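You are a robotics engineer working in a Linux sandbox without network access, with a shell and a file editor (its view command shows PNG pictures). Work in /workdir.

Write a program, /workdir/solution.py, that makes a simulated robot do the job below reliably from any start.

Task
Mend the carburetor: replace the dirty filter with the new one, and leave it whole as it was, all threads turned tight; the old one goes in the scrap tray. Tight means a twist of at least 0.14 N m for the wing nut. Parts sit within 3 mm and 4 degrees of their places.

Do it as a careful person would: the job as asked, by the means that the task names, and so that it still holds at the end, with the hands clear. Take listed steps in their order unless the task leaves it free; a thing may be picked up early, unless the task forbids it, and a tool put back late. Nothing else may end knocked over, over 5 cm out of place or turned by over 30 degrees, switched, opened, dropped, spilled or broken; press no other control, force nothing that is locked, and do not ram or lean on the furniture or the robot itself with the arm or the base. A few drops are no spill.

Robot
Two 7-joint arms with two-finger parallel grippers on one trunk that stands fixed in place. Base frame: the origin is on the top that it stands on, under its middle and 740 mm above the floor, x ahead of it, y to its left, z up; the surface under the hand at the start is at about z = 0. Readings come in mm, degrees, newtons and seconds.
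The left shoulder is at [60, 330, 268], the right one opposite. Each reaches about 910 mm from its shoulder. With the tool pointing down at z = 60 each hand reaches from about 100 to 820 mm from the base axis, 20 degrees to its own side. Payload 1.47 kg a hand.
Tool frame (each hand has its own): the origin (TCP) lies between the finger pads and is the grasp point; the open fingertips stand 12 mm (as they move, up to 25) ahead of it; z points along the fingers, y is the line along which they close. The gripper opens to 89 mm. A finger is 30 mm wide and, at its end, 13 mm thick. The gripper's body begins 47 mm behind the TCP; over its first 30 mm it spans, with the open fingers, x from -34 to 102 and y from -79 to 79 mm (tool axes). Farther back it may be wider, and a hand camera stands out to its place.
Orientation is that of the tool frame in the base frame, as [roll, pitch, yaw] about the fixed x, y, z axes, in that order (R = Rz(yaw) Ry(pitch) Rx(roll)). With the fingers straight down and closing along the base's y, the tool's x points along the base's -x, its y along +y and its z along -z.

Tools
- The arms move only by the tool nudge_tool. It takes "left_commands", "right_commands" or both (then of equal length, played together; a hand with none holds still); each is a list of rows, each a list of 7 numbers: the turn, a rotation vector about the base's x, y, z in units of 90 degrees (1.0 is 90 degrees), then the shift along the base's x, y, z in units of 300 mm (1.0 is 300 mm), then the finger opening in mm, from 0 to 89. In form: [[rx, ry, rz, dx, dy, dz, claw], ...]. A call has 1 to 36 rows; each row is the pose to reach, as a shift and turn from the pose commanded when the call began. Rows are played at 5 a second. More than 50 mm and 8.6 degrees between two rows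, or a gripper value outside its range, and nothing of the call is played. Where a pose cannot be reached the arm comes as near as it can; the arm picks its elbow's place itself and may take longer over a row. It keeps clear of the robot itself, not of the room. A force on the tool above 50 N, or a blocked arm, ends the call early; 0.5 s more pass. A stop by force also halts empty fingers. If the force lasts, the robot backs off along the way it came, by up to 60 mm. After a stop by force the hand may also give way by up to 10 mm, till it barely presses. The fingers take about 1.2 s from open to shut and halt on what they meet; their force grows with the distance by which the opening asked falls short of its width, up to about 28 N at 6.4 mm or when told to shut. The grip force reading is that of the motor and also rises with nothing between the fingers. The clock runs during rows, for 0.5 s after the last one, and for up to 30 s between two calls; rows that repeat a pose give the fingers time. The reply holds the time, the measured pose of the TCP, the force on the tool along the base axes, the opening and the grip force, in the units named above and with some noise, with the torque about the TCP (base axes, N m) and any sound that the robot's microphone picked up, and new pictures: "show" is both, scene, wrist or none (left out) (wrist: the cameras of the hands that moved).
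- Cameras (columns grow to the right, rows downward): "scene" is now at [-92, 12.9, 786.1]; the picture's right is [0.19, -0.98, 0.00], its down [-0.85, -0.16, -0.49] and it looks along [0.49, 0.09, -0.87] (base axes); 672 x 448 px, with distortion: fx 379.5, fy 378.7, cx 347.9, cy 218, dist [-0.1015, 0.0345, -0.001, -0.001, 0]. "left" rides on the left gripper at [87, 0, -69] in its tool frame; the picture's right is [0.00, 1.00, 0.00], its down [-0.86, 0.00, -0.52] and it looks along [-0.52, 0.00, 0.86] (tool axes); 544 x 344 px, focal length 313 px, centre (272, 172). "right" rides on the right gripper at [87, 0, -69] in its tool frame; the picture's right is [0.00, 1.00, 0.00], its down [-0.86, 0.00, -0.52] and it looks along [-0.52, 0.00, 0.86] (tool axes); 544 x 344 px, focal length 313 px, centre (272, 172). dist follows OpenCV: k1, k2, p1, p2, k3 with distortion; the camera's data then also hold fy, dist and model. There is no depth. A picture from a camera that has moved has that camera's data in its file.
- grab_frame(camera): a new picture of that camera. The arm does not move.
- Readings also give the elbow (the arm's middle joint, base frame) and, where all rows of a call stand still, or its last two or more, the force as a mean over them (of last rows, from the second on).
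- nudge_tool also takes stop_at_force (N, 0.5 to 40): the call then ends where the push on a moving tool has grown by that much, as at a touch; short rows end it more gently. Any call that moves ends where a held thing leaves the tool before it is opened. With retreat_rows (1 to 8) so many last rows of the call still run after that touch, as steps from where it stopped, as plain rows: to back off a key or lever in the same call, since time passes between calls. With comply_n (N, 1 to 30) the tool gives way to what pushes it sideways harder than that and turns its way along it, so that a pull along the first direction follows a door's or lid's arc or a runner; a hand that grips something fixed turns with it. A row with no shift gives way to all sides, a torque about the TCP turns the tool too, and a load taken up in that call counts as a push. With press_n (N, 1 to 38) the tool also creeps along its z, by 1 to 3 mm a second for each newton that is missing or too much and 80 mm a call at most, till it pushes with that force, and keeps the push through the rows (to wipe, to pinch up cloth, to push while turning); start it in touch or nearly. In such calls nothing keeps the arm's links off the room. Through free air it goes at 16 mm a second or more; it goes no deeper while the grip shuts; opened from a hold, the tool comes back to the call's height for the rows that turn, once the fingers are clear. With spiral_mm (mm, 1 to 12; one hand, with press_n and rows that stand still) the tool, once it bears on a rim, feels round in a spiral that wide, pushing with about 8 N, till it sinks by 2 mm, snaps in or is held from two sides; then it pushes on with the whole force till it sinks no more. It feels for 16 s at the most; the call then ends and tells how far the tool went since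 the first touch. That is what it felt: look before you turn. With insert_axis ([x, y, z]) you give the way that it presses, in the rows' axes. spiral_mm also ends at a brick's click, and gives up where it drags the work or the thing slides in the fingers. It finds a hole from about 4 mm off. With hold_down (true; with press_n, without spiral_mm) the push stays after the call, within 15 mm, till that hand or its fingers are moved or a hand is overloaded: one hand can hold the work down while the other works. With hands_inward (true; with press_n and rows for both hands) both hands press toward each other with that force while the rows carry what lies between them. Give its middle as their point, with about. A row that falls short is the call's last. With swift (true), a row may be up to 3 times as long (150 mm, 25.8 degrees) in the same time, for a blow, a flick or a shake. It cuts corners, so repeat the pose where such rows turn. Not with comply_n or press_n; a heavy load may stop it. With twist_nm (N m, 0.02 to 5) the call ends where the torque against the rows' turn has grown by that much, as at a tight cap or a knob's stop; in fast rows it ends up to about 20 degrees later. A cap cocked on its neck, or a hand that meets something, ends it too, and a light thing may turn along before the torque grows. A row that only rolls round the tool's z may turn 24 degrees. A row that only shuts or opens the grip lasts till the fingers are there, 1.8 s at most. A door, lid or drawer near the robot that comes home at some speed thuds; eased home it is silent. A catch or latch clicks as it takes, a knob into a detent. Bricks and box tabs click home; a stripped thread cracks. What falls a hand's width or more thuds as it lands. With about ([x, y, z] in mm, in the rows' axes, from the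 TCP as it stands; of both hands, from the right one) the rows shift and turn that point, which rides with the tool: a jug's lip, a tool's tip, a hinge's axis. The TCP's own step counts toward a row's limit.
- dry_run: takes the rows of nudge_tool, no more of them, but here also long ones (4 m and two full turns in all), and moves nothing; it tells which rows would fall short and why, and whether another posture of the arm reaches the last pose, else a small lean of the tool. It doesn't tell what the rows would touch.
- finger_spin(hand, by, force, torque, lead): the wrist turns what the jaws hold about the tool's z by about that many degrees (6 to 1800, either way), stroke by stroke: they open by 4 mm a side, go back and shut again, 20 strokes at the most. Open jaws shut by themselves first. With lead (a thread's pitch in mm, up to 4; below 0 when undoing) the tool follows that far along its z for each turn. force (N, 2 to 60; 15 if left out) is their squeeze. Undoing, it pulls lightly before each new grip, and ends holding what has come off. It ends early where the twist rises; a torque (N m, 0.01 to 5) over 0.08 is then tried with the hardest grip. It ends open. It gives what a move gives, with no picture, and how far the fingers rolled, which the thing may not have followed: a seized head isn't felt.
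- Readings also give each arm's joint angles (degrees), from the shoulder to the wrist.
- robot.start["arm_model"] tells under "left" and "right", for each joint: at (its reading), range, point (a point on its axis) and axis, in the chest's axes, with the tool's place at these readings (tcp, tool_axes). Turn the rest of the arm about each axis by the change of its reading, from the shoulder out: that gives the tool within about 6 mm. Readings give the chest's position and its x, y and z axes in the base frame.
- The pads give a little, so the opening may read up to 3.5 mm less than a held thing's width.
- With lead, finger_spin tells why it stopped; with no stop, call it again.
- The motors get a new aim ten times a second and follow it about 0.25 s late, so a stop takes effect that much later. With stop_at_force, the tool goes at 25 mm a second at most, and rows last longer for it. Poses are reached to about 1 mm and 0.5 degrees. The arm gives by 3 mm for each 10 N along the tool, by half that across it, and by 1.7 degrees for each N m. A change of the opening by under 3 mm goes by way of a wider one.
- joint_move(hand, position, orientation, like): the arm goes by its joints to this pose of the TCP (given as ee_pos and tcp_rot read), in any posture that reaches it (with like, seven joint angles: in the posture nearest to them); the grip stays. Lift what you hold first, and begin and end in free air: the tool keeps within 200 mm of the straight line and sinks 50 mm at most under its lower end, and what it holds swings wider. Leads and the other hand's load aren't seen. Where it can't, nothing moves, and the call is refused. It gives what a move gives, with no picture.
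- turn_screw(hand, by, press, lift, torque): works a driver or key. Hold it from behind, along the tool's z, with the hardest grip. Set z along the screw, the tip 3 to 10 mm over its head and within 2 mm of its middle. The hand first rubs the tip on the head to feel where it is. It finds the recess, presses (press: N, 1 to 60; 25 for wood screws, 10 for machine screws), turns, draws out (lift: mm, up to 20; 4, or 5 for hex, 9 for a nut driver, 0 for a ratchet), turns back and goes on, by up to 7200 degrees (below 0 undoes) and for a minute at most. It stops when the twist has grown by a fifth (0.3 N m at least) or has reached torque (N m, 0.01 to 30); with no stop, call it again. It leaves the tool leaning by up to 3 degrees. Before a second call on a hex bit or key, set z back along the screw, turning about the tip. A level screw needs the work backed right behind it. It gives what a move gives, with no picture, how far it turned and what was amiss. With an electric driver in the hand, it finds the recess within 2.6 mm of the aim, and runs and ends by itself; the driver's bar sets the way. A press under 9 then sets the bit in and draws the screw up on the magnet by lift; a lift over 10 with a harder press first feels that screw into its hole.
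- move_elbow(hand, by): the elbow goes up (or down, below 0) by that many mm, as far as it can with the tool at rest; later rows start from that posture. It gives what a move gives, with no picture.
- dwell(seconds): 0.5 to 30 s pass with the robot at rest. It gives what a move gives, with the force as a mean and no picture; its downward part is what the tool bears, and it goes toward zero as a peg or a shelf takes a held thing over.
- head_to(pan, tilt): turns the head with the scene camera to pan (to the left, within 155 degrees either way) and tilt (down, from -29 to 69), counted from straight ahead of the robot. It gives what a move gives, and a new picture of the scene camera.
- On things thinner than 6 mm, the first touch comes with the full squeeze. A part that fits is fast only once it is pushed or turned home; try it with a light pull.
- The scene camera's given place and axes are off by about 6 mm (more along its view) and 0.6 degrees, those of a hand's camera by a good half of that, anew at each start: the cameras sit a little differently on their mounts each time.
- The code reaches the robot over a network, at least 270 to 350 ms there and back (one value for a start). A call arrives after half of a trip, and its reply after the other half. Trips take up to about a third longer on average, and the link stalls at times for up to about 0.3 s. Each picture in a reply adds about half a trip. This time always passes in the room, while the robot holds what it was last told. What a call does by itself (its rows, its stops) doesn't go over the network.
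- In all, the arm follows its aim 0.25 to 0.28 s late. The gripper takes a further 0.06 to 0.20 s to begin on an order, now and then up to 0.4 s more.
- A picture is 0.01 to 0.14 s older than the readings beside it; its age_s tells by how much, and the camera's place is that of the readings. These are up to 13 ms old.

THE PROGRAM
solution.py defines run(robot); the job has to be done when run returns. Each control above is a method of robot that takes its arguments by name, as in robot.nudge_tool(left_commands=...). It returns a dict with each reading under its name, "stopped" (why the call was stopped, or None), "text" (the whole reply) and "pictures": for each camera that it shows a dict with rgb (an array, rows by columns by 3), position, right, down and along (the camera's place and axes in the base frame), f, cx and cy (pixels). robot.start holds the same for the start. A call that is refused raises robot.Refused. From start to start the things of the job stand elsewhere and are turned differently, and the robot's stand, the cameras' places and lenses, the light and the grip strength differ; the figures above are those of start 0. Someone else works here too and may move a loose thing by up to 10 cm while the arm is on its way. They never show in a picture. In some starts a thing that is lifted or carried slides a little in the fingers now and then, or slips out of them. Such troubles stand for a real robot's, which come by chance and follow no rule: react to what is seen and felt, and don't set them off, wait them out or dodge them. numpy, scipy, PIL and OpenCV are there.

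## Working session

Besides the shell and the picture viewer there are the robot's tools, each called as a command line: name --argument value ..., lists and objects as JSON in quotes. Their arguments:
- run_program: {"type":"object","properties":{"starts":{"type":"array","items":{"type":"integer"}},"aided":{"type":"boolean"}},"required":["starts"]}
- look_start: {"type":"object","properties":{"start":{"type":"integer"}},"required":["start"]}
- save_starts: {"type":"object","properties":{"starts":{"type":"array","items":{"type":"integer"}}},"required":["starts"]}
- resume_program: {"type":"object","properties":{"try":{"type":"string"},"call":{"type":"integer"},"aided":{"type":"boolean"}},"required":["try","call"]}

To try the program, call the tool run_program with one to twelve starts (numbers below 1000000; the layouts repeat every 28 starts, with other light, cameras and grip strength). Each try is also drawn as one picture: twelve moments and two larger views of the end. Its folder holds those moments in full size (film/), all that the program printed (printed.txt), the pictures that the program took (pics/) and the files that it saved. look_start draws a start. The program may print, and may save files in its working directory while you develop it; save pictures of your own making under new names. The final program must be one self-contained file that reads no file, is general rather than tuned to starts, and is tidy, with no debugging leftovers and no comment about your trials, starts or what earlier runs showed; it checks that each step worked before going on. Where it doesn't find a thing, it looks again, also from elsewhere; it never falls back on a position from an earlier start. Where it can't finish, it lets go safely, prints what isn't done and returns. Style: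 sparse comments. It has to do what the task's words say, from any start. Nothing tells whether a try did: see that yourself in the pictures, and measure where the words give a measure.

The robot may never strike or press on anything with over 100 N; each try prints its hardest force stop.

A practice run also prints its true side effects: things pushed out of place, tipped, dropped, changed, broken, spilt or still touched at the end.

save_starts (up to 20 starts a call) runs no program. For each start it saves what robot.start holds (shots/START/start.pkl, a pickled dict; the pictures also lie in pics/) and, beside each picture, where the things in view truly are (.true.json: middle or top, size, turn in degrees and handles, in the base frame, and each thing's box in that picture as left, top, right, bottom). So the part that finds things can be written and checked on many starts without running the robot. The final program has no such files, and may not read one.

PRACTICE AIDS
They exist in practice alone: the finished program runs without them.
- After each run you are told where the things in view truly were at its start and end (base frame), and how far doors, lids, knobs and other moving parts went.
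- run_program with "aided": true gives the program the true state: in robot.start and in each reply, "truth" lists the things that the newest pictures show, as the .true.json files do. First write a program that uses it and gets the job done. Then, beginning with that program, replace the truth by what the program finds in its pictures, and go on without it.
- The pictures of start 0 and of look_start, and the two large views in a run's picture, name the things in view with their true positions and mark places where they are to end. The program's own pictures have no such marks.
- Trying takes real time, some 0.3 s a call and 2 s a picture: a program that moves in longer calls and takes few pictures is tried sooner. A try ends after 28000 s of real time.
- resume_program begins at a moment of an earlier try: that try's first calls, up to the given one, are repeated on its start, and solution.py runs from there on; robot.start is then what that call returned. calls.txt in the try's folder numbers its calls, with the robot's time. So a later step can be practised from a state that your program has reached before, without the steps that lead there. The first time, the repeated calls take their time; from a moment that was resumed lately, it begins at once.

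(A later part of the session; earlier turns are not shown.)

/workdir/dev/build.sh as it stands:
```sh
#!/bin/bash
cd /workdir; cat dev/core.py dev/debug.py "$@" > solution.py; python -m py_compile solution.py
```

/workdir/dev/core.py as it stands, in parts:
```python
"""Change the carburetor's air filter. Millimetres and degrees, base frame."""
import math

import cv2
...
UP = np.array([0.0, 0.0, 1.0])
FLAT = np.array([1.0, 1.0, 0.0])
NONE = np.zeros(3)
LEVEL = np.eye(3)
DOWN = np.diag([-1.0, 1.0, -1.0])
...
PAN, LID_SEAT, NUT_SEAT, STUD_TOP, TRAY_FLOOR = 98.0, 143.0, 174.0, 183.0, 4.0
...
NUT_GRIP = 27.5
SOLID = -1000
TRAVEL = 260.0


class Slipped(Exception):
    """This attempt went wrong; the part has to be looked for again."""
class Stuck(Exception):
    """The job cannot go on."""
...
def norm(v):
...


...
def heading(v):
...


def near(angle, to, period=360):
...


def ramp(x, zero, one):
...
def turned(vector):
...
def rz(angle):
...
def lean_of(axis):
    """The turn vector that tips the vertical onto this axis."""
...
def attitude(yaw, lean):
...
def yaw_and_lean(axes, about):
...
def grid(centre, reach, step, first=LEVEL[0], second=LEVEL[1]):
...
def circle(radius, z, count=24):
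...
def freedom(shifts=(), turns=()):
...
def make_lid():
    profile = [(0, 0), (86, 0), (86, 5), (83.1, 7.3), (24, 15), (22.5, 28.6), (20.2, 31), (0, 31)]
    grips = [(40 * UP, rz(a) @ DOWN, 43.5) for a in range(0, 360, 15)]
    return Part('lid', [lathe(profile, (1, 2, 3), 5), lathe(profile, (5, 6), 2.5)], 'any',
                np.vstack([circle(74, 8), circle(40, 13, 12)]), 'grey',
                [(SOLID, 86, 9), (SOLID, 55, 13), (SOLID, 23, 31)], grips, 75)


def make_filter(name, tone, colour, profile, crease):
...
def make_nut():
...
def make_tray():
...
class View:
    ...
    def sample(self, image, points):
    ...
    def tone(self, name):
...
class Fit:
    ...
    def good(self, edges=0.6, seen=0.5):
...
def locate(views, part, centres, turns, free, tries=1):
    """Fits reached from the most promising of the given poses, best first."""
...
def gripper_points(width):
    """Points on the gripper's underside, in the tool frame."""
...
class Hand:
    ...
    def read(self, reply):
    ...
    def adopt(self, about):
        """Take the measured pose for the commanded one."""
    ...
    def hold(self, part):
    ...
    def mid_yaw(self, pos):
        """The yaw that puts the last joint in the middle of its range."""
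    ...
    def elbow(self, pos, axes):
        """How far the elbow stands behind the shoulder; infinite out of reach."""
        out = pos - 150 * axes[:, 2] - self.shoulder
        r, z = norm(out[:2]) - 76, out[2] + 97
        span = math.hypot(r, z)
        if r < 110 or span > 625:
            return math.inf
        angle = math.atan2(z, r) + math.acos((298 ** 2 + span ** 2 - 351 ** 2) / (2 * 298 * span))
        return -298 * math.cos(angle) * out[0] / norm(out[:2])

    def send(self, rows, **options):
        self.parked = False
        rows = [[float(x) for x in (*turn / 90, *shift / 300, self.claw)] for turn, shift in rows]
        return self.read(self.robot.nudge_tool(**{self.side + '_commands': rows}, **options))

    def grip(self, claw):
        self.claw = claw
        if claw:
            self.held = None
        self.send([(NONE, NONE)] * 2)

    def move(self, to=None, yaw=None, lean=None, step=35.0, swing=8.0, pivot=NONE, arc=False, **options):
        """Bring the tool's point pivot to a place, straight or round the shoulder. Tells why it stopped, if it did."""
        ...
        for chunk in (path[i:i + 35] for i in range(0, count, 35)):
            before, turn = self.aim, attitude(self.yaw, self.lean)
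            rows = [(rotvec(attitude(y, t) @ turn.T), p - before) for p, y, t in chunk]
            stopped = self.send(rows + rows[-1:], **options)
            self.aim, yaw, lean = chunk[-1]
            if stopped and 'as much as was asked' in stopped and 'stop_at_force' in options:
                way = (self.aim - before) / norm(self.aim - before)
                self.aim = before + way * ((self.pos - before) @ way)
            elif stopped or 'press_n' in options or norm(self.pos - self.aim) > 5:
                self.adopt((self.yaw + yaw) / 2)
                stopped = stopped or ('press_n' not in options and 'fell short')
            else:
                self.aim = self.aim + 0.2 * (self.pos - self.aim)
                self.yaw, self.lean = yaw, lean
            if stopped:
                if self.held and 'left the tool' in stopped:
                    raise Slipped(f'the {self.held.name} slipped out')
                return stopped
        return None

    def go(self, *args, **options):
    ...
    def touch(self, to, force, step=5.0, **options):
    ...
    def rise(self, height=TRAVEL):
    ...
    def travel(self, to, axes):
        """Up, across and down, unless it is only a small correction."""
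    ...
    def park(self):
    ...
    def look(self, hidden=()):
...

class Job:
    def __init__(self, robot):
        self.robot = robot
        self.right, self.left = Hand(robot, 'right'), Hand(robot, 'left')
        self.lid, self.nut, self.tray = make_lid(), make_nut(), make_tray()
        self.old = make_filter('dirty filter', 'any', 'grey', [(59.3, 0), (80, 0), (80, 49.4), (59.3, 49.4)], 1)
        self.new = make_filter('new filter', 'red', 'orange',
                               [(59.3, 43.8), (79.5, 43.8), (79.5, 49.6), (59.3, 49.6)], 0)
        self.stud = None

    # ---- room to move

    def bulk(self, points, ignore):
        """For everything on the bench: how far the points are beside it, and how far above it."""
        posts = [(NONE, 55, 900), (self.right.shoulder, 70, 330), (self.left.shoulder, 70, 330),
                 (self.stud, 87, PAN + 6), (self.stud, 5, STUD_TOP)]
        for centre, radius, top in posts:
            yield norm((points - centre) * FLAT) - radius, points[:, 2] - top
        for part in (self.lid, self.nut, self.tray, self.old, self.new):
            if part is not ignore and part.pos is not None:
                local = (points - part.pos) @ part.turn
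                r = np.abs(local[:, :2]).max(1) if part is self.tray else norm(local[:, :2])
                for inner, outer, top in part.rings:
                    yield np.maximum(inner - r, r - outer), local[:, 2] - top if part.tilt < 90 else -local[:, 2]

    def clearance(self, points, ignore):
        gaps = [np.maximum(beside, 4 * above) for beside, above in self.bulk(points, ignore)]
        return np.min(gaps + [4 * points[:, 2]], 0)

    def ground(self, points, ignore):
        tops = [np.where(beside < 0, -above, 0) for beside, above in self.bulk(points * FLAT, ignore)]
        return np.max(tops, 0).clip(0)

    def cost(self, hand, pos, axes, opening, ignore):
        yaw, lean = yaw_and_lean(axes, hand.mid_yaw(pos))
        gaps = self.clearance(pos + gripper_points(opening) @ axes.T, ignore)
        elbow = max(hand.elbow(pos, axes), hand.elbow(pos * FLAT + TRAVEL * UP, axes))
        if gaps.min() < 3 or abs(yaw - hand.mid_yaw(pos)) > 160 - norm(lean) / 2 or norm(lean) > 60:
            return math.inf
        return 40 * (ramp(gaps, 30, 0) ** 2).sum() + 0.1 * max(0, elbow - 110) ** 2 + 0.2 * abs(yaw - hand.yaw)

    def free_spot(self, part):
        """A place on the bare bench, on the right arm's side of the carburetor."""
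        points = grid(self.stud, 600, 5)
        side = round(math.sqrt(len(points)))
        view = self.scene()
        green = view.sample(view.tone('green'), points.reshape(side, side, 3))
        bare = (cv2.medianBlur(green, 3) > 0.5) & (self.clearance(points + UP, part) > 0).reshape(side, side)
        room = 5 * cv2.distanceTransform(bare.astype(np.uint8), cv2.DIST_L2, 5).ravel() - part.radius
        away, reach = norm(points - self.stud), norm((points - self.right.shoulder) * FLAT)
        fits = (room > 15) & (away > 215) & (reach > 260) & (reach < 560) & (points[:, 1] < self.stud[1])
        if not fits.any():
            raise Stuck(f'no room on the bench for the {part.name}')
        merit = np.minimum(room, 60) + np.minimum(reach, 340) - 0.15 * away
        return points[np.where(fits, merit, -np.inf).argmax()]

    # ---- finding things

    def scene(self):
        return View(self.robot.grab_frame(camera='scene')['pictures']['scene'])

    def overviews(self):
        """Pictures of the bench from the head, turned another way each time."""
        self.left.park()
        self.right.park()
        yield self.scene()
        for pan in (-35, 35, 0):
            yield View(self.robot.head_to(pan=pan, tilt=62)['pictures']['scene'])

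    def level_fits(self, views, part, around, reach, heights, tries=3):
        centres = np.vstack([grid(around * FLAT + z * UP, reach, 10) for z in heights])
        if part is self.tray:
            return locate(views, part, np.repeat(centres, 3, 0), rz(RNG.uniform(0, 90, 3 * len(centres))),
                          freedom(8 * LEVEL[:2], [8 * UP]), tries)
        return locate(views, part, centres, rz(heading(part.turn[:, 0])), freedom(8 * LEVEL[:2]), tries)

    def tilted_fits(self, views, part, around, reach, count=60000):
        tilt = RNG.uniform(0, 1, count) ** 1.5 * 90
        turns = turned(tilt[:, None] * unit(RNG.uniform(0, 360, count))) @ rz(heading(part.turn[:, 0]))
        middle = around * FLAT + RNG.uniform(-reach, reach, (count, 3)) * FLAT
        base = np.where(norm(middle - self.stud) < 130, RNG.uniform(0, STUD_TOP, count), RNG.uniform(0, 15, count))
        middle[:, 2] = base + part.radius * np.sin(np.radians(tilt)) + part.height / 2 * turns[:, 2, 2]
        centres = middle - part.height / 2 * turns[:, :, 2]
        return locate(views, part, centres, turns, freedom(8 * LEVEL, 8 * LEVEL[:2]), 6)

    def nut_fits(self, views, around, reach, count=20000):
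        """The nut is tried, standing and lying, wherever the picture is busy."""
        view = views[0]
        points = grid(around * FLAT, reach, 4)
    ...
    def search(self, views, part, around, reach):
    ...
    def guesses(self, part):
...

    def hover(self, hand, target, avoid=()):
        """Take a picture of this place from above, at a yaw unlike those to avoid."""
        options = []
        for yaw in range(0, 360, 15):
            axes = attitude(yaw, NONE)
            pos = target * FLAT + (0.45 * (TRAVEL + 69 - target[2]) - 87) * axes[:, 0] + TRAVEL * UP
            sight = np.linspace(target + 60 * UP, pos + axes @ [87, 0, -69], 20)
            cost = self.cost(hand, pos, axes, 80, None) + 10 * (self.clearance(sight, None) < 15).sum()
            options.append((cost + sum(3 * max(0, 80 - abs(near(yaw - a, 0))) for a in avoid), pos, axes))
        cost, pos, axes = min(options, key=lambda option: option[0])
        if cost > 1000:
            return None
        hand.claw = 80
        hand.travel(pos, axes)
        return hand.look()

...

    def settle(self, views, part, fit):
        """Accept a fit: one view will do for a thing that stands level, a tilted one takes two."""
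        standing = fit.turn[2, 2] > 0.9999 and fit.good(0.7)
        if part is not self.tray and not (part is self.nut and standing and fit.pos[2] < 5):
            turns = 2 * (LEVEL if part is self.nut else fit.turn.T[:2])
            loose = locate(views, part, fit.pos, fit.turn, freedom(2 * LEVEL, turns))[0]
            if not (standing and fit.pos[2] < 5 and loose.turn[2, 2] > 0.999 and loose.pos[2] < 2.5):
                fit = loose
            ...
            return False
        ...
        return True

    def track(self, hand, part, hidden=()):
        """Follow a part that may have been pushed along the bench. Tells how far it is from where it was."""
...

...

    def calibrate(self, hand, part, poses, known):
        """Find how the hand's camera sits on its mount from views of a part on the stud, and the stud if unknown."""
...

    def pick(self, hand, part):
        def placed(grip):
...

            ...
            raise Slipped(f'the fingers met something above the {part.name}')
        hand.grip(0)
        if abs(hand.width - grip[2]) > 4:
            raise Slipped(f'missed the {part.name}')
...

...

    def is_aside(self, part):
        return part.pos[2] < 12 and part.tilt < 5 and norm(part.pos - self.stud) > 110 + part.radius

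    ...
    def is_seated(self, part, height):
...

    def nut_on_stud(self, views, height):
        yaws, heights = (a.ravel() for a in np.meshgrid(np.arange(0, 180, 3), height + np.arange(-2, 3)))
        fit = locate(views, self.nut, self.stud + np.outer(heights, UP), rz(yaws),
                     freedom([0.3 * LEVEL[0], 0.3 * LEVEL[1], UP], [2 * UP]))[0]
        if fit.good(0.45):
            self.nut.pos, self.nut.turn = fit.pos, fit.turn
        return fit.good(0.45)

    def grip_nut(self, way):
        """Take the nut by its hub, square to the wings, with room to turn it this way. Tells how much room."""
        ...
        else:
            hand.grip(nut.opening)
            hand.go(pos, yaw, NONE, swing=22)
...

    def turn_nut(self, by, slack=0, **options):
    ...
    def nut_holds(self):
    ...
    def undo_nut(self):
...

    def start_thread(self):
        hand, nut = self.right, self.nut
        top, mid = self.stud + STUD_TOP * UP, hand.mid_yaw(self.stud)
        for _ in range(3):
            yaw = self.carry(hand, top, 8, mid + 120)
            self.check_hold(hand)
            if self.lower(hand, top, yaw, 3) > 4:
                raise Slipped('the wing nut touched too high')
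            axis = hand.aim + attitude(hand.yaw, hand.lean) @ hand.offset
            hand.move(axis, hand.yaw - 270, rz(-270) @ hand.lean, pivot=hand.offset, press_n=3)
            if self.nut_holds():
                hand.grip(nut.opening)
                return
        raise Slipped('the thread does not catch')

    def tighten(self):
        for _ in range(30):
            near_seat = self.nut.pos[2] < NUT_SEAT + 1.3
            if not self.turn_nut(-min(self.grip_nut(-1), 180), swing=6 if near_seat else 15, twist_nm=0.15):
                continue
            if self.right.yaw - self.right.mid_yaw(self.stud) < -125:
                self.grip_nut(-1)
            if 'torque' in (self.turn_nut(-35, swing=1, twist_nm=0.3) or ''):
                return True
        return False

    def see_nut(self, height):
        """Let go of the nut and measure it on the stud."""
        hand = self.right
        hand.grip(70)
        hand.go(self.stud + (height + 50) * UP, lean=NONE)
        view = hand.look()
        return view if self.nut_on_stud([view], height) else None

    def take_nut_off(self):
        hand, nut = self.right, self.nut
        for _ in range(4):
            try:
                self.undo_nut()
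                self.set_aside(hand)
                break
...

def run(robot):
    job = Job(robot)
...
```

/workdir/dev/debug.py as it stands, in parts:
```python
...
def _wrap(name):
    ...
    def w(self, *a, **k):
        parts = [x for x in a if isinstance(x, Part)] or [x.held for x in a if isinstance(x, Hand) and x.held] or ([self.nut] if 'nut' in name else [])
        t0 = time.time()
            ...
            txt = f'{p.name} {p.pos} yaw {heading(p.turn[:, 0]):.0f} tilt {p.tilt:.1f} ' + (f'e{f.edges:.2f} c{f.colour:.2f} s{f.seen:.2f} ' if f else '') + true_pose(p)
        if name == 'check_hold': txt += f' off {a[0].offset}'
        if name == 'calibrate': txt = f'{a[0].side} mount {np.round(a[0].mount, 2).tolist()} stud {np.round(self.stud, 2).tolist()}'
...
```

```bash
cd /workdir && cp dev/core.py dev/core_v1.py && python - <<'E'
s=open('dev/core.py').read()
def rep(a,b,n=1):
    global s
    assert s.count(a)>=1, a
    assert n is None or s.count(a)==n, (a, s.count(a))
    s=s.replace(a,b)
rep("SOLID = -1000\n","SOLID = -1000\nCAMERA = np.array([87.0, 0.0, -69.0])\n")
rep("rz(a) @ DOWN, 43.5)","rz(a) @ DOWN, 44.5)")
# hand
rep('''        return self.read(self.robot.nudge_tool(**{self.side + '_commands': rows}, **options))

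    def grip(self, claw):
        self.claw = claw
        if claw:
            self.held = None
        self.send([(NONE, NONE)] * 2)
''','''        stopped = self.read(self.robot.nudge_tool(**{self.side + '_commands': rows}, **options))
        if self.held and self.width < self.claw + 3:
            self.adopt(self.yaw)
            raise Slipped(f'the {self.held.name} slipped out')
        return stopped

    def open(self, claw):
        self.claw, self.held = min(claw, 89), None
        self.send([(NONE, NONE)] * 2)

    def pinch(self, width):
        """Squeeze fully, but so that the fingers cannot snap onto the stud if the part slips out."""
        self.open(width - 10)
        return self.width - width
''')
rep('''        return -298 * math.cos(angle) * out[0] / norm(out[:2])''','''        return -298 * math.cos(angle)''')
rep('''"""How far the elbow stands behind the shoulder; infinite out of reach."""''','''"""How far the elbow swings back from the shoulder; infinite out of reach."""''')
rep("norm(self.pos - self.aim) > 5:","norm(self.pos - self.aim) > 12:")
rep('''                if self.held and 'left the tool' in stopped:
                    raise Slipped(f'the {self.held.name} slipped out')
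''','')
a=s.index("class Job:")
s=s[:a]+'''class Job:
    def __init__(self, robot):
        self.robot = robot
        self.hands = self.right, self.left = Hand(robot, 'right'), Hand(robot, 'left')
        self.hand = self.right
        self.lid, self.nut, self.tray = make_lid(), make_nut(), make_tray()
        self.old = make_filter('dirty filter', 'any', 'grey', [(59.3, 0), (80, 0), (80, 49.4), (59.3, 49.4)], 1)
        self.new = make_filter('new filter', 'red', 'orange',
                               [(59.3, 43.8), (79.5, 43.8), (79.5, 49.6), (59.3, 49.6)], 0)
        self.stud = None

    def use(self, hand):
        """One hand works at a time; the other waits far out."""
        if hand is not self.hand:
            self.hand.park()
            self.hand = hand
        return hand

    # ---- room to move

    def bulk(self, points, ignore):
        """For everything on the bench: how far the points are beside it, and how far above it."""
        posts = [(NONE, 55, 900), (self.right.shoulder, 70, 330), (self.left.shoulder, 70, 330),
                 (self.stud, 87, PAN + 6), (self.stud, 5, STUD_TOP)]
        for centre, radius, top in posts:
            yield norm((points - centre) * FLAT) - radius, points[:, 2] - top
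        for part in (self.lid, self.nut, self.tray, self.old, self.new):
            if part is not ignore and part.pos is not None:
                local = (points - part.pos) @ part.turn
                r = np.abs(local[:, :2]).max(1) if part is self.tray else norm(local[:, :2])
                for inner, outer, top in part.rings:
                    yield np.maximum(inner - r, r - outer), local[:, 2] - top if part.tilt < 90 else -local[:, 2]

    def clearance(self, points, ignore):
        gaps = [np.maximum(beside, 4 * above) for beside, above in self.bulk(points, ignore)]
        return np.min(gaps + [4 * points[:, 2]], 0)

    def ground(self, points, ignore):
        tops = [np.where(beside < 0, -above, 0) for beside, above in self.bulk(points * FLAT, ignore)]
        return np.max(tops, 0).clip(0)

    def cost(self, hand, pos, axes, opening, ignore):
        """How awkward a pose is. The elbow has little room before the wall behind the robot."""
        yaw, lean = yaw_and_lean(axes, hand.mid_yaw(pos))
        gaps = self.clearance(pos + gripper_points(opening) @ axes.T, ignore)
        elbow = max(hand.elbow(pos, axes), hand.elbow(pos * FLAT + TRAVEL * UP, axes))
        if gaps.min() < 3 or abs(yaw - hand.mid_yaw(pos)) > 160 - norm(lean) / 2 or norm(lean) > 60:
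            return math.inf
        effort = 0.2 * abs(yaw - hand.yaw) + (0 if hand is self.hand else 80)
        return 40 * (ramp(gaps, 30, 0) ** 2).sum() + 0.05 * max(0, elbow - 70) ** 2 + effort

    def free_spot(self, part):
        """A place on the bare bench, on the right arm's side of the carburetor."""
        points = grid(self.stud, 600, 5)
        side = round(math.sqrt(len(points)))
        view = self.scene()
        green = view.sample(view.tone('green'), points.reshape(side, side, 3))
        bare = (cv2.medianBlur(green, 3) > 0.5) & (self.clearance(points + UP, part) > 0).reshape(side, side)
        room = 5 * cv2.distanceTransform(bare.astype(np.uint8), cv2.DIST_L2, 5).ravel() - part.radius
        away = norm(points - self.stud)
        reach = [norm((points - hand.shoulder) * FLAT) for hand in (self.right, self.hand)]
        fits = (room > 15) & (away > 215) & (np.min(reach, 0) > 260) & (np.max(reach, 0) < 600)
        if not fits.any():
            raise Stuck(f'no room on the bench for the {part.name}')
        merit = np.minimum(room, 60) + np.minimum(reach[0], 350) - 0.15 * away
        return points[np.where(fits, merit, -np.inf).argmax()]

    # ---- finding things

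    def scene(self):
        return View(self.robot.grab_frame(camera='scene')['pictures']['scene'])

    def overviews(self):
        """Pictures of the bench from the head, turned another way each time."""
        self.left.park()
        self.right.park()
        yield self.scene()
        for pan in (-35, 35, 0):
            yield View(self.robot.head_to(pan=pan, tilt=62)['pictures']['scene'])

''' + s[s.index("    def level_fits("):s.index("    def hover(")] + '''    def hover(self, target, hands, avoid):
        """Take a picture of this place from above, at a yaw unlike those to avoid."""
        options = []
        for hand, yaw in itertools.product(self.hands, range(0, 360, 15)):
            axes = attitude(yaw, NONE)
            pos = target * FLAT + (0.45 * (TRAVEL - CAMERA[2] - target[2]) - CAMERA[0]) * axes[:, 0] + TRAVEL * UP
            sight = np.linspace(target + 60 * UP, pos + axes @ CAMERA, 20)
            cost = self.cost(hand, pos, axes, 80, None) + 10 * (self.clearance(sight, None) < 15).sum()
            cost += sum(3 * max(0, 80 - abs(near(yaw - a, 0))) for a in avoid) + (0 if hand in hands else 500)
            options.append((cost, hand, pos, axes))
        cost, hand, pos, axes = min(options, key=lambda option: option[0])
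        if cost > 1500:
            return None
        self.use(hand).claw = 80
        hand.travel(pos, axes)
        return hand.look()

    def find(self, part, hands):
        for guess in self.guesses(part):
            part.pos, yaws, views = None, [], []
            for _ in range(3):
                view = self.hover(guess, hands, yaws)
                if view is None:
                    break
                views.insert(0, view)
                fit = self.search(views, part, guess, 150)[0]
                if not fit.good(0.45, 0.25):
                    break
                if norm((fit.pos - guess) * FLAT) > 60:
                    guess, views = fit.pos, []
                elif self.settle(views, part, fit):
                    return
                else:
                    guess = fit.pos
                    yaws.append(self.hand.yaw)
        raise Stuck(f'the {part.name} is not to be found')

''' + s[s.index("    def settle("):s.index("    def track(")] + '''    def track(self, part, slack=0, hidden=()):
        """Follow a part that may have been pushed along the bench. Tells how far it is from where it was."""
        free = freedom(3 * LEVEL[:2], [5 * UP] if part in (self.nut, self.tray) else [])
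        fit = locate([self.hand.look(hidden)], part, grid(part.pos, 40, 3), part.turn, free, 2)[0]
        if not fit.good(seen=0.15):
            raise Slipped(f'the {part.name} is no longer there')
        moved = norm(fit.pos - part.pos)
        if moved > slack:
            part.pos, part.turn = fit.pos, fit.turn
        return moved

    def check_hold(self):
        """Measure how the part sits between the pads."""
        hand = self.hand
        part, (x, y, z) = hand.held, hand.axes.T
        turns = [6 * y, 6 * z] if part is self.nut else [2 * y]
        seeds = grid(part.pos, 20, 1.5, x, z)
        fit = locate([hand.look()], part, seeds, part.turn, freedom([1.5 * x, y, 1.5 * z], turns), 3)[0]
        if not fit.good(0.5, 0.15):
            raise Slipped(f'the {part.name} sits badly in the hand')
        part.pos, part.turn = fit.pos, fit.turn
        hand.hold(part)

''' + s[s.index("    def calibrate("):s.index("    def pick(")] + '''    def pick(self, part, hands):
        def placed(grip):
            return part.pos + part.turn @ grip[0], part.turn @ grip[1]

        for _ in range(4):
            cost, hand, grip = min(((self.cost(h, *placed(g), part.opening, part) + (0 if h in hands else 800), h, g)
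                                    for h in self.hands for g in part.grips), key=lambda option: option[0])
            if cost == math.inf:
                raise Stuck(f'the {part.name} is out of reach')
            pos, axes = placed(grip)
            self.use(hand).claw = part.opening
            hand.travel(pos - 55 * axes[:, 2], axes)
            if self.track(part) < 4:
                break
        else:
            raise Slipped(f'the {part.name} does not keep still')
        pos, axes = placed(grip)
        hand.travel(pos - 40 * axes[:, 2], axes)
        if hand.touch(pos, 6):
            raise Slipped(f'the fingers met something above the {part.name}')
        if abs(hand.pinch(grip[2])) > 4:
            raise Slipped(f'missed the {part.name}')
        part.pos = part.pos + hand.axes[:, 1] * ((hand.pos - pos) @ hand.axes[:, 1])
        hand.hold(part)
        hand.go(hand.aim + 15 * part.turn[:, 2] if part.tilt < 45 else hand.aim + 15 * UP, step=5)

    def over(self, goal, yaw):
        """The hand's pose that stands the held part level at the goal."""
        axes = attitude(yaw, NONE)
        tilt = lean_of((axes @ self.hand.twist)[:, 2])
        if norm(tilt) > 2.5:
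            axes = turned(-tilt) @ axes
        return goal - axes @ self.hand.offset, axes

    def carry(self, goal, above, yaw=None):
        """Bring the held part to a height above the goal. Tells the yaw it is held at."""
        hand, part = self.hand, self.hand.held
        if yaw is None:
            def cost(a):
                pos, axes = self.over(goal, a)
                as_it_was = abs(heading((axes @ hand.twist)[:, 0])) if part is self.lid else 0
                return self.cost(hand, pos + 2 * UP, axes, hand.width + 20, part) + as_it_was
            yaw = min(hand.yaw + np.arange(-180, 180, 15), key=cost)
            if cost(yaw) == math.inf:
                raise Slipped(f'no room to set the {part.name} down')
        pos, axes = self.over(goal, yaw)
        hand.travel(pos * FLAT + TRAVEL * UP, axes)
        self.check_hold()
        if above is not None:
            hand.travel(*self.over(goal + above * UP, yaw))
        return yaw

    def lower(self, goal, yaw, force=4):
        """Set the held part down by feel. Tells how far above the goal it touched."""
        hand = self.hand
        pos, axes = self.over(goal, yaw)
        hand.travel(pos * FLAT + hand.aim[2] * UP, axes)
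        if not (hand.aim[2] > pos[2] + 10 and hand.touch(pos + 7 * UP, force + 1)):
            if not hand.touch(pos - 10 * UP, force, 1.5):
                raise Slipped(f'the {hand.held.name} touched nothing')
        return hand.pos[2] - pos[2]

    def release(self):
        hand = self.hand
        hand.open(max(hand.width + 22, 48 if hand.held is self.nut else 0))
        hand.go(hand.aim - 45 * hand.axes[:, 2], step=20)

    def set_aside(self):
        spot = self.free_spot(self.hand.held)
        if self.lower(spot, self.carry(spot, 55)) > 12:
            raise Slipped('the spot is taken')
        self.release()

    def seat(self, height, above):
        goal = self.stud + height * UP
        yaw = self.carry(goal, above)
        self.check_hold()
        self.lower(goal, yaw, 5)
        self.release()

    def scrap(self):
        rim = [np.vstack([circle(r, z)[[i - 1, i]] for r in (56, 84) for z in (-2, 52)]) for i in range(24)]
        for _ in range(3):
            goal = self.tray.pos + TRAY_FLOOR * UP
            yaw = self.carry(goal, None)
            if self.track(self.tray, 15, [self.old.pos + piece @ self.old.turn.T for piece in rim]) < 15:
                break
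        self.hand.travel(*self.over(goal + 45 * UP, yaw))
        self.lower(goal, yaw)
        self.release()

    def recover(self):
        """After a mishap: put down what is still held, and lift the empty hand clear."""
        hand = self.hand
        for _ in range(3):
            try:
                if hand.held and hand.width > hand.claw + 3:
                    hand.rise()
                    self.set_aside()
                else:
                    hand.open(max(hand.width + 22, 48))
                hand.rise()
                return
            except Slipped:
                pass
        raise Stuck('the hand cannot get clear')

    def bring(self, part, hands, place, done):
        for _ in range(8):
            try:
                self.find(part, hands)
                if done(part):
                    return
                self.pick(part, hands)
                place() if self.hand in hands else self.set_aside()
            except Slipped as mishap:
                print(f'Trying again: {mishap}.')
                self.recover()
        raise Stuck(f'the {part.name} will not go to its place')

''' + s[s.index("    def is_aside("):s.index("    def nut_on_stud(")] + '''    def nut_on_stud(self, views, height):
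        yaws, heights = (a.ravel() for a in np.meshgrid(np.arange(0, 180, 3), height + np.arange(-3, 4)))
        fit = locate(views, self.nut, self.stud + np.outer(heights, UP), rz(yaws),
                     freedom([0.5 * LEVEL[0], 0.5 * LEVEL[1], UP], [4 * UP]), 3)[0]
        if fit.good(0.45):
            self.nut.pos, self.nut.turn = fit.pos, fit.turn
        return fit.good(0.45)

''' + s[s.index("    def grip_nut("):s.index("    def start_thread(")].replace("hand.grip(nut.opening)","hand.open(nut.opening)").replace('''        hand.grip(0)
        if not 12 < hand.width < 18:''','''        if abs(hand.pinch(14.5)) > 3:''') + '''    def start_thread(self):
        hand, nut = self.right, self.nut
        top, mid = self.stud + STUD_TOP * UP, hand.mid_yaw(self.stud)
        for _ in range(3):
            yaw = self.carry(top, 8, mid + 120)
            self.check_hold()
            for _ in range(3):
                # The picture gives the line of sight to the nut, the touch its place on that line.
                high = self.lower(top, yaw, 3)
                sight = hand.offset - 9 * UP - CAMERA
                hand.offset = hand.offset + sight * high / sight[2]
                if abs(high) < 1.2:
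                    break
                hand.go(hand.aim + 4 * UP)
            else:
                raise Slipped('the wing nut does not find the stud')
            axis = hand.aim + attitude(hand.yaw, hand.lean) @ hand.offset
            hand.move(axis, hand.yaw - 270, rz(-270) @ hand.lean, pivot=hand.offset, press_n=3)
            if self.nut_holds():
                hand.open(nut.opening)
                return
        raise Slipped('the thread does not catch')

    def tighten(self):
        for _ in range(30):
            near_seat = self.nut.pos[2] < NUT_SEAT + 1.3
            if not self.turn_nut(-min(self.grip_nut(-1), 180), swing=6 if near_seat else 15, twist_nm=0.15):
                continue
            if self.right.yaw - self.right.mid_yaw(self.stud) < -115:
                self.grip_nut(-1)
            if 'torque' in (self.turn_nut(-50, swing=1.5, twist_nm=0.3) or ''):
                return True
        return False

    def see_nut(self, height):
        """Let go of the nut and measure it on the stud."""
        hand = self.right
        hand.open(70)
        hand.go(self.stud + (height + 50) * UP, lean=NONE)
        return self.nut_on_stud([hand.look()], height)

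    def take_nut_off(self):
        hand, nut = self.right, self.nut
        for _ in range(4):
            try:
                self.undo_nut()
                self.set_aside()
                break
            except Slipped as mishap:
                print(f'Trying again: {mishap}.')
                threaded = hand.held is None
                self.recover()
                if not (threaded and self.see_nut(nut.pos[2])):
                    break
        self.bring(nut, self.hands, self.set_aside, self.is_aside)

    def put_nut_on(self):
        nut = self.nut
        for _ in range(8):
            try:
                self.find(nut, [self.right])
                if nut.pos[2] < NUT_SEAT - 5 or norm(nut.pos * FLAT - self.stud) > 3:
                    self.pick(nut, [self.right])
                    if self.hand is not self.right:
                        self.set_aside()
                        continue
                    self.start_thread()
                    if not self.see_nut(STUD_TOP - 2):
                        raise Slipped('the wing nut is not on the stud')
                tight = self.tighten()
                if tight and self.see_nut(NUT_SEAT) and nut.pos[2] < NUT_SEAT + 1.5:
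                    return
                self.take_nut_off()
            except Slipped as mishap:
                print(f'Trying again: {mishap}.')
                self.recover()
        raise Stuck('the wing nut will not tighten on its seat')

    # ---- the steps

    def take_lid_off(self):
        self.bring(self.lid, [self.right], self.set_aside, self.is_aside)

    def scrap_old_filter(self):
        hand = self.use(self.left)
        mid = hand.mid_yaw(self.stud)
        self.calibrate(hand, self.old, [(mid + 90, 300), (mid, 245), (mid - 90, 300)], True)
        self.find(self.tray, [hand])
        self.bring(self.old, [hand], self.scrap, self.is_scrapped)

    def fit_new_filter(self):
        self.bring(self.new, self.hands, lambda: self.seat(PAN, 18), lambda part: self.is_seated(part, PAN))

    def put_lid_on(self):
        self.bring(self.lid, [self.right], lambda: self.seat(LID_SEAT, 45), lambda part: self.is_seated(part, LID_SEAT))

    def stand_clear(self):
        if self.hand.held or self.hand.width < 40:
            self.recover()
        self.hand.park()


''' + s[s.index("def run(robot):"):]
rep("import math\n","import itertools\nimport math\n")
open('dev/core.py','w').write(s)

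d=open('dev/debug.py').read()
d=d.replace("or [x.held for x in a if isinstance(x, Hand) and x.held] or","or ([self.hand.held] if self.hand.held else []) or")
d=d.replace("off {a[0].offset}","off {self.hand.offset}")
open('dev/debug.py','w').write(d)
E
dev/build.sh; python -m pyflakes dev/core.py 2>/dev/null; grep -n "grip(" dev/core.py; sed -n '/def calibrate/,/def pick/p' dev/core.py | head -70
```

```text
    def calibrate(self, hand, part, poses, known):
        """Find how the hand's camera sits on its mount from views of a part on the stud, and the stud if unknown."""
        views, seen = [], []
        for yaw, height in poses:
            hand.travel(self.stud - 10 * unit(yaw) + height * UP, attitude(yaw, NONE))
            view = hand.look()
            fit = locate([view], part, grid(part.pos, 40, 4), LEVEL, freedom(4 * LEVEL), 2)[0]
            if not fit.good():
                return None
            if not known:
                self.stud = fit.pos * FLAT
                part.pos = self.stud + part.pos[2] * UP
            views.append(view)
            seen.append(view.axes @ (fit.pos - view.eye))

        def errors(x):
            stud = part.pos + np.r_[x[6:], 0]
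            rows = [x / [4, 4, 4, 0.3, 0.3, 0.3, *[0.1 if known else 10] * 2]]
            for view, spot in zip(views, seen):
                view.remount(x[:6])
                rows.append((view.axes @ (stud - view.eye) - spot) / [0.25, 0.25, 0.5])
            return np.concatenate(rows)

        x = least_squares(errors, np.zeros(8), loss='soft_l1').x
        if np.abs(errors(x)).max() > 8:
            return None
        hand.mount = x[:6]
        if not known:
            self.stud = self.stud + np.r_[x[6:], 0]
        return views

    def survey(self):
        hand = self.right
        for view in self.overviews():
            fit = self.level_fits([view], self.lid, np.array([300, 0, 0]), 500, [LID_SEAT])[0]
            if not fit.good() or hand.elbow(fit.pos, DOWN) > 200:
                continue
            self.lid.pos, self.stud = fit.pos, fit.pos * FLAT
            for part in (self.new, self.tray):
                fit = self.level_fits([view], part, self.stud, 450, [0])[0]
                if fit.good():
                    part.pos, part.turn = fit.pos, fit.turn
            mid = hand.mid_yaw(self.stud)
            poses = [(mid + 125, 310), (mid + 35, 245), (mid - 55, 300), (mid - 145, 245)]
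            views = self.calibrate(hand, self.lid, poses, False)
            if views and self.nut_on_stud(views, NUT_SEAT):
                self.lid.pos, self.old.pos = self.stud + LID_SEAT * UP, self.stud + PAN * UP
                return
            hand.park()
        raise Stuck('the carburetor and its wing nut are not to be found')

    # ---- picking and placing

    def pick(self, part, hands):
```

```bash
cd /workdir && python - <<'E'
s=open('dev/core.py').read()
def rep(a,b,n=1):
    global s
    assert s.count(a)==n, (a, s.count(a))
    s=s.replace(a,b)
rep("        elbow = max(hand.elbow(pos, axes), hand.elbow(pos * FLAT + TRAVEL * UP, axes))\n","        strain = max(abs(hand.elbow(p, axes) + 50) - 120 for p in (pos, pos * FLAT + TRAVEL * UP))\n")
rep("0.05 * max(0, elbow - 70) ** 2","0.05 * max(0, strain) ** 2")
rep("        self.bring(self.old, [hand], self.scrap, self.is_scrapped)\n","        self.bring(self.old, [hand], self.scrap, self.is_scrapped)\n        self.use(self.right)\n")
open('dev/core.py','w').write(s)
E
dev/build.sh
```

```text
(no output)
```

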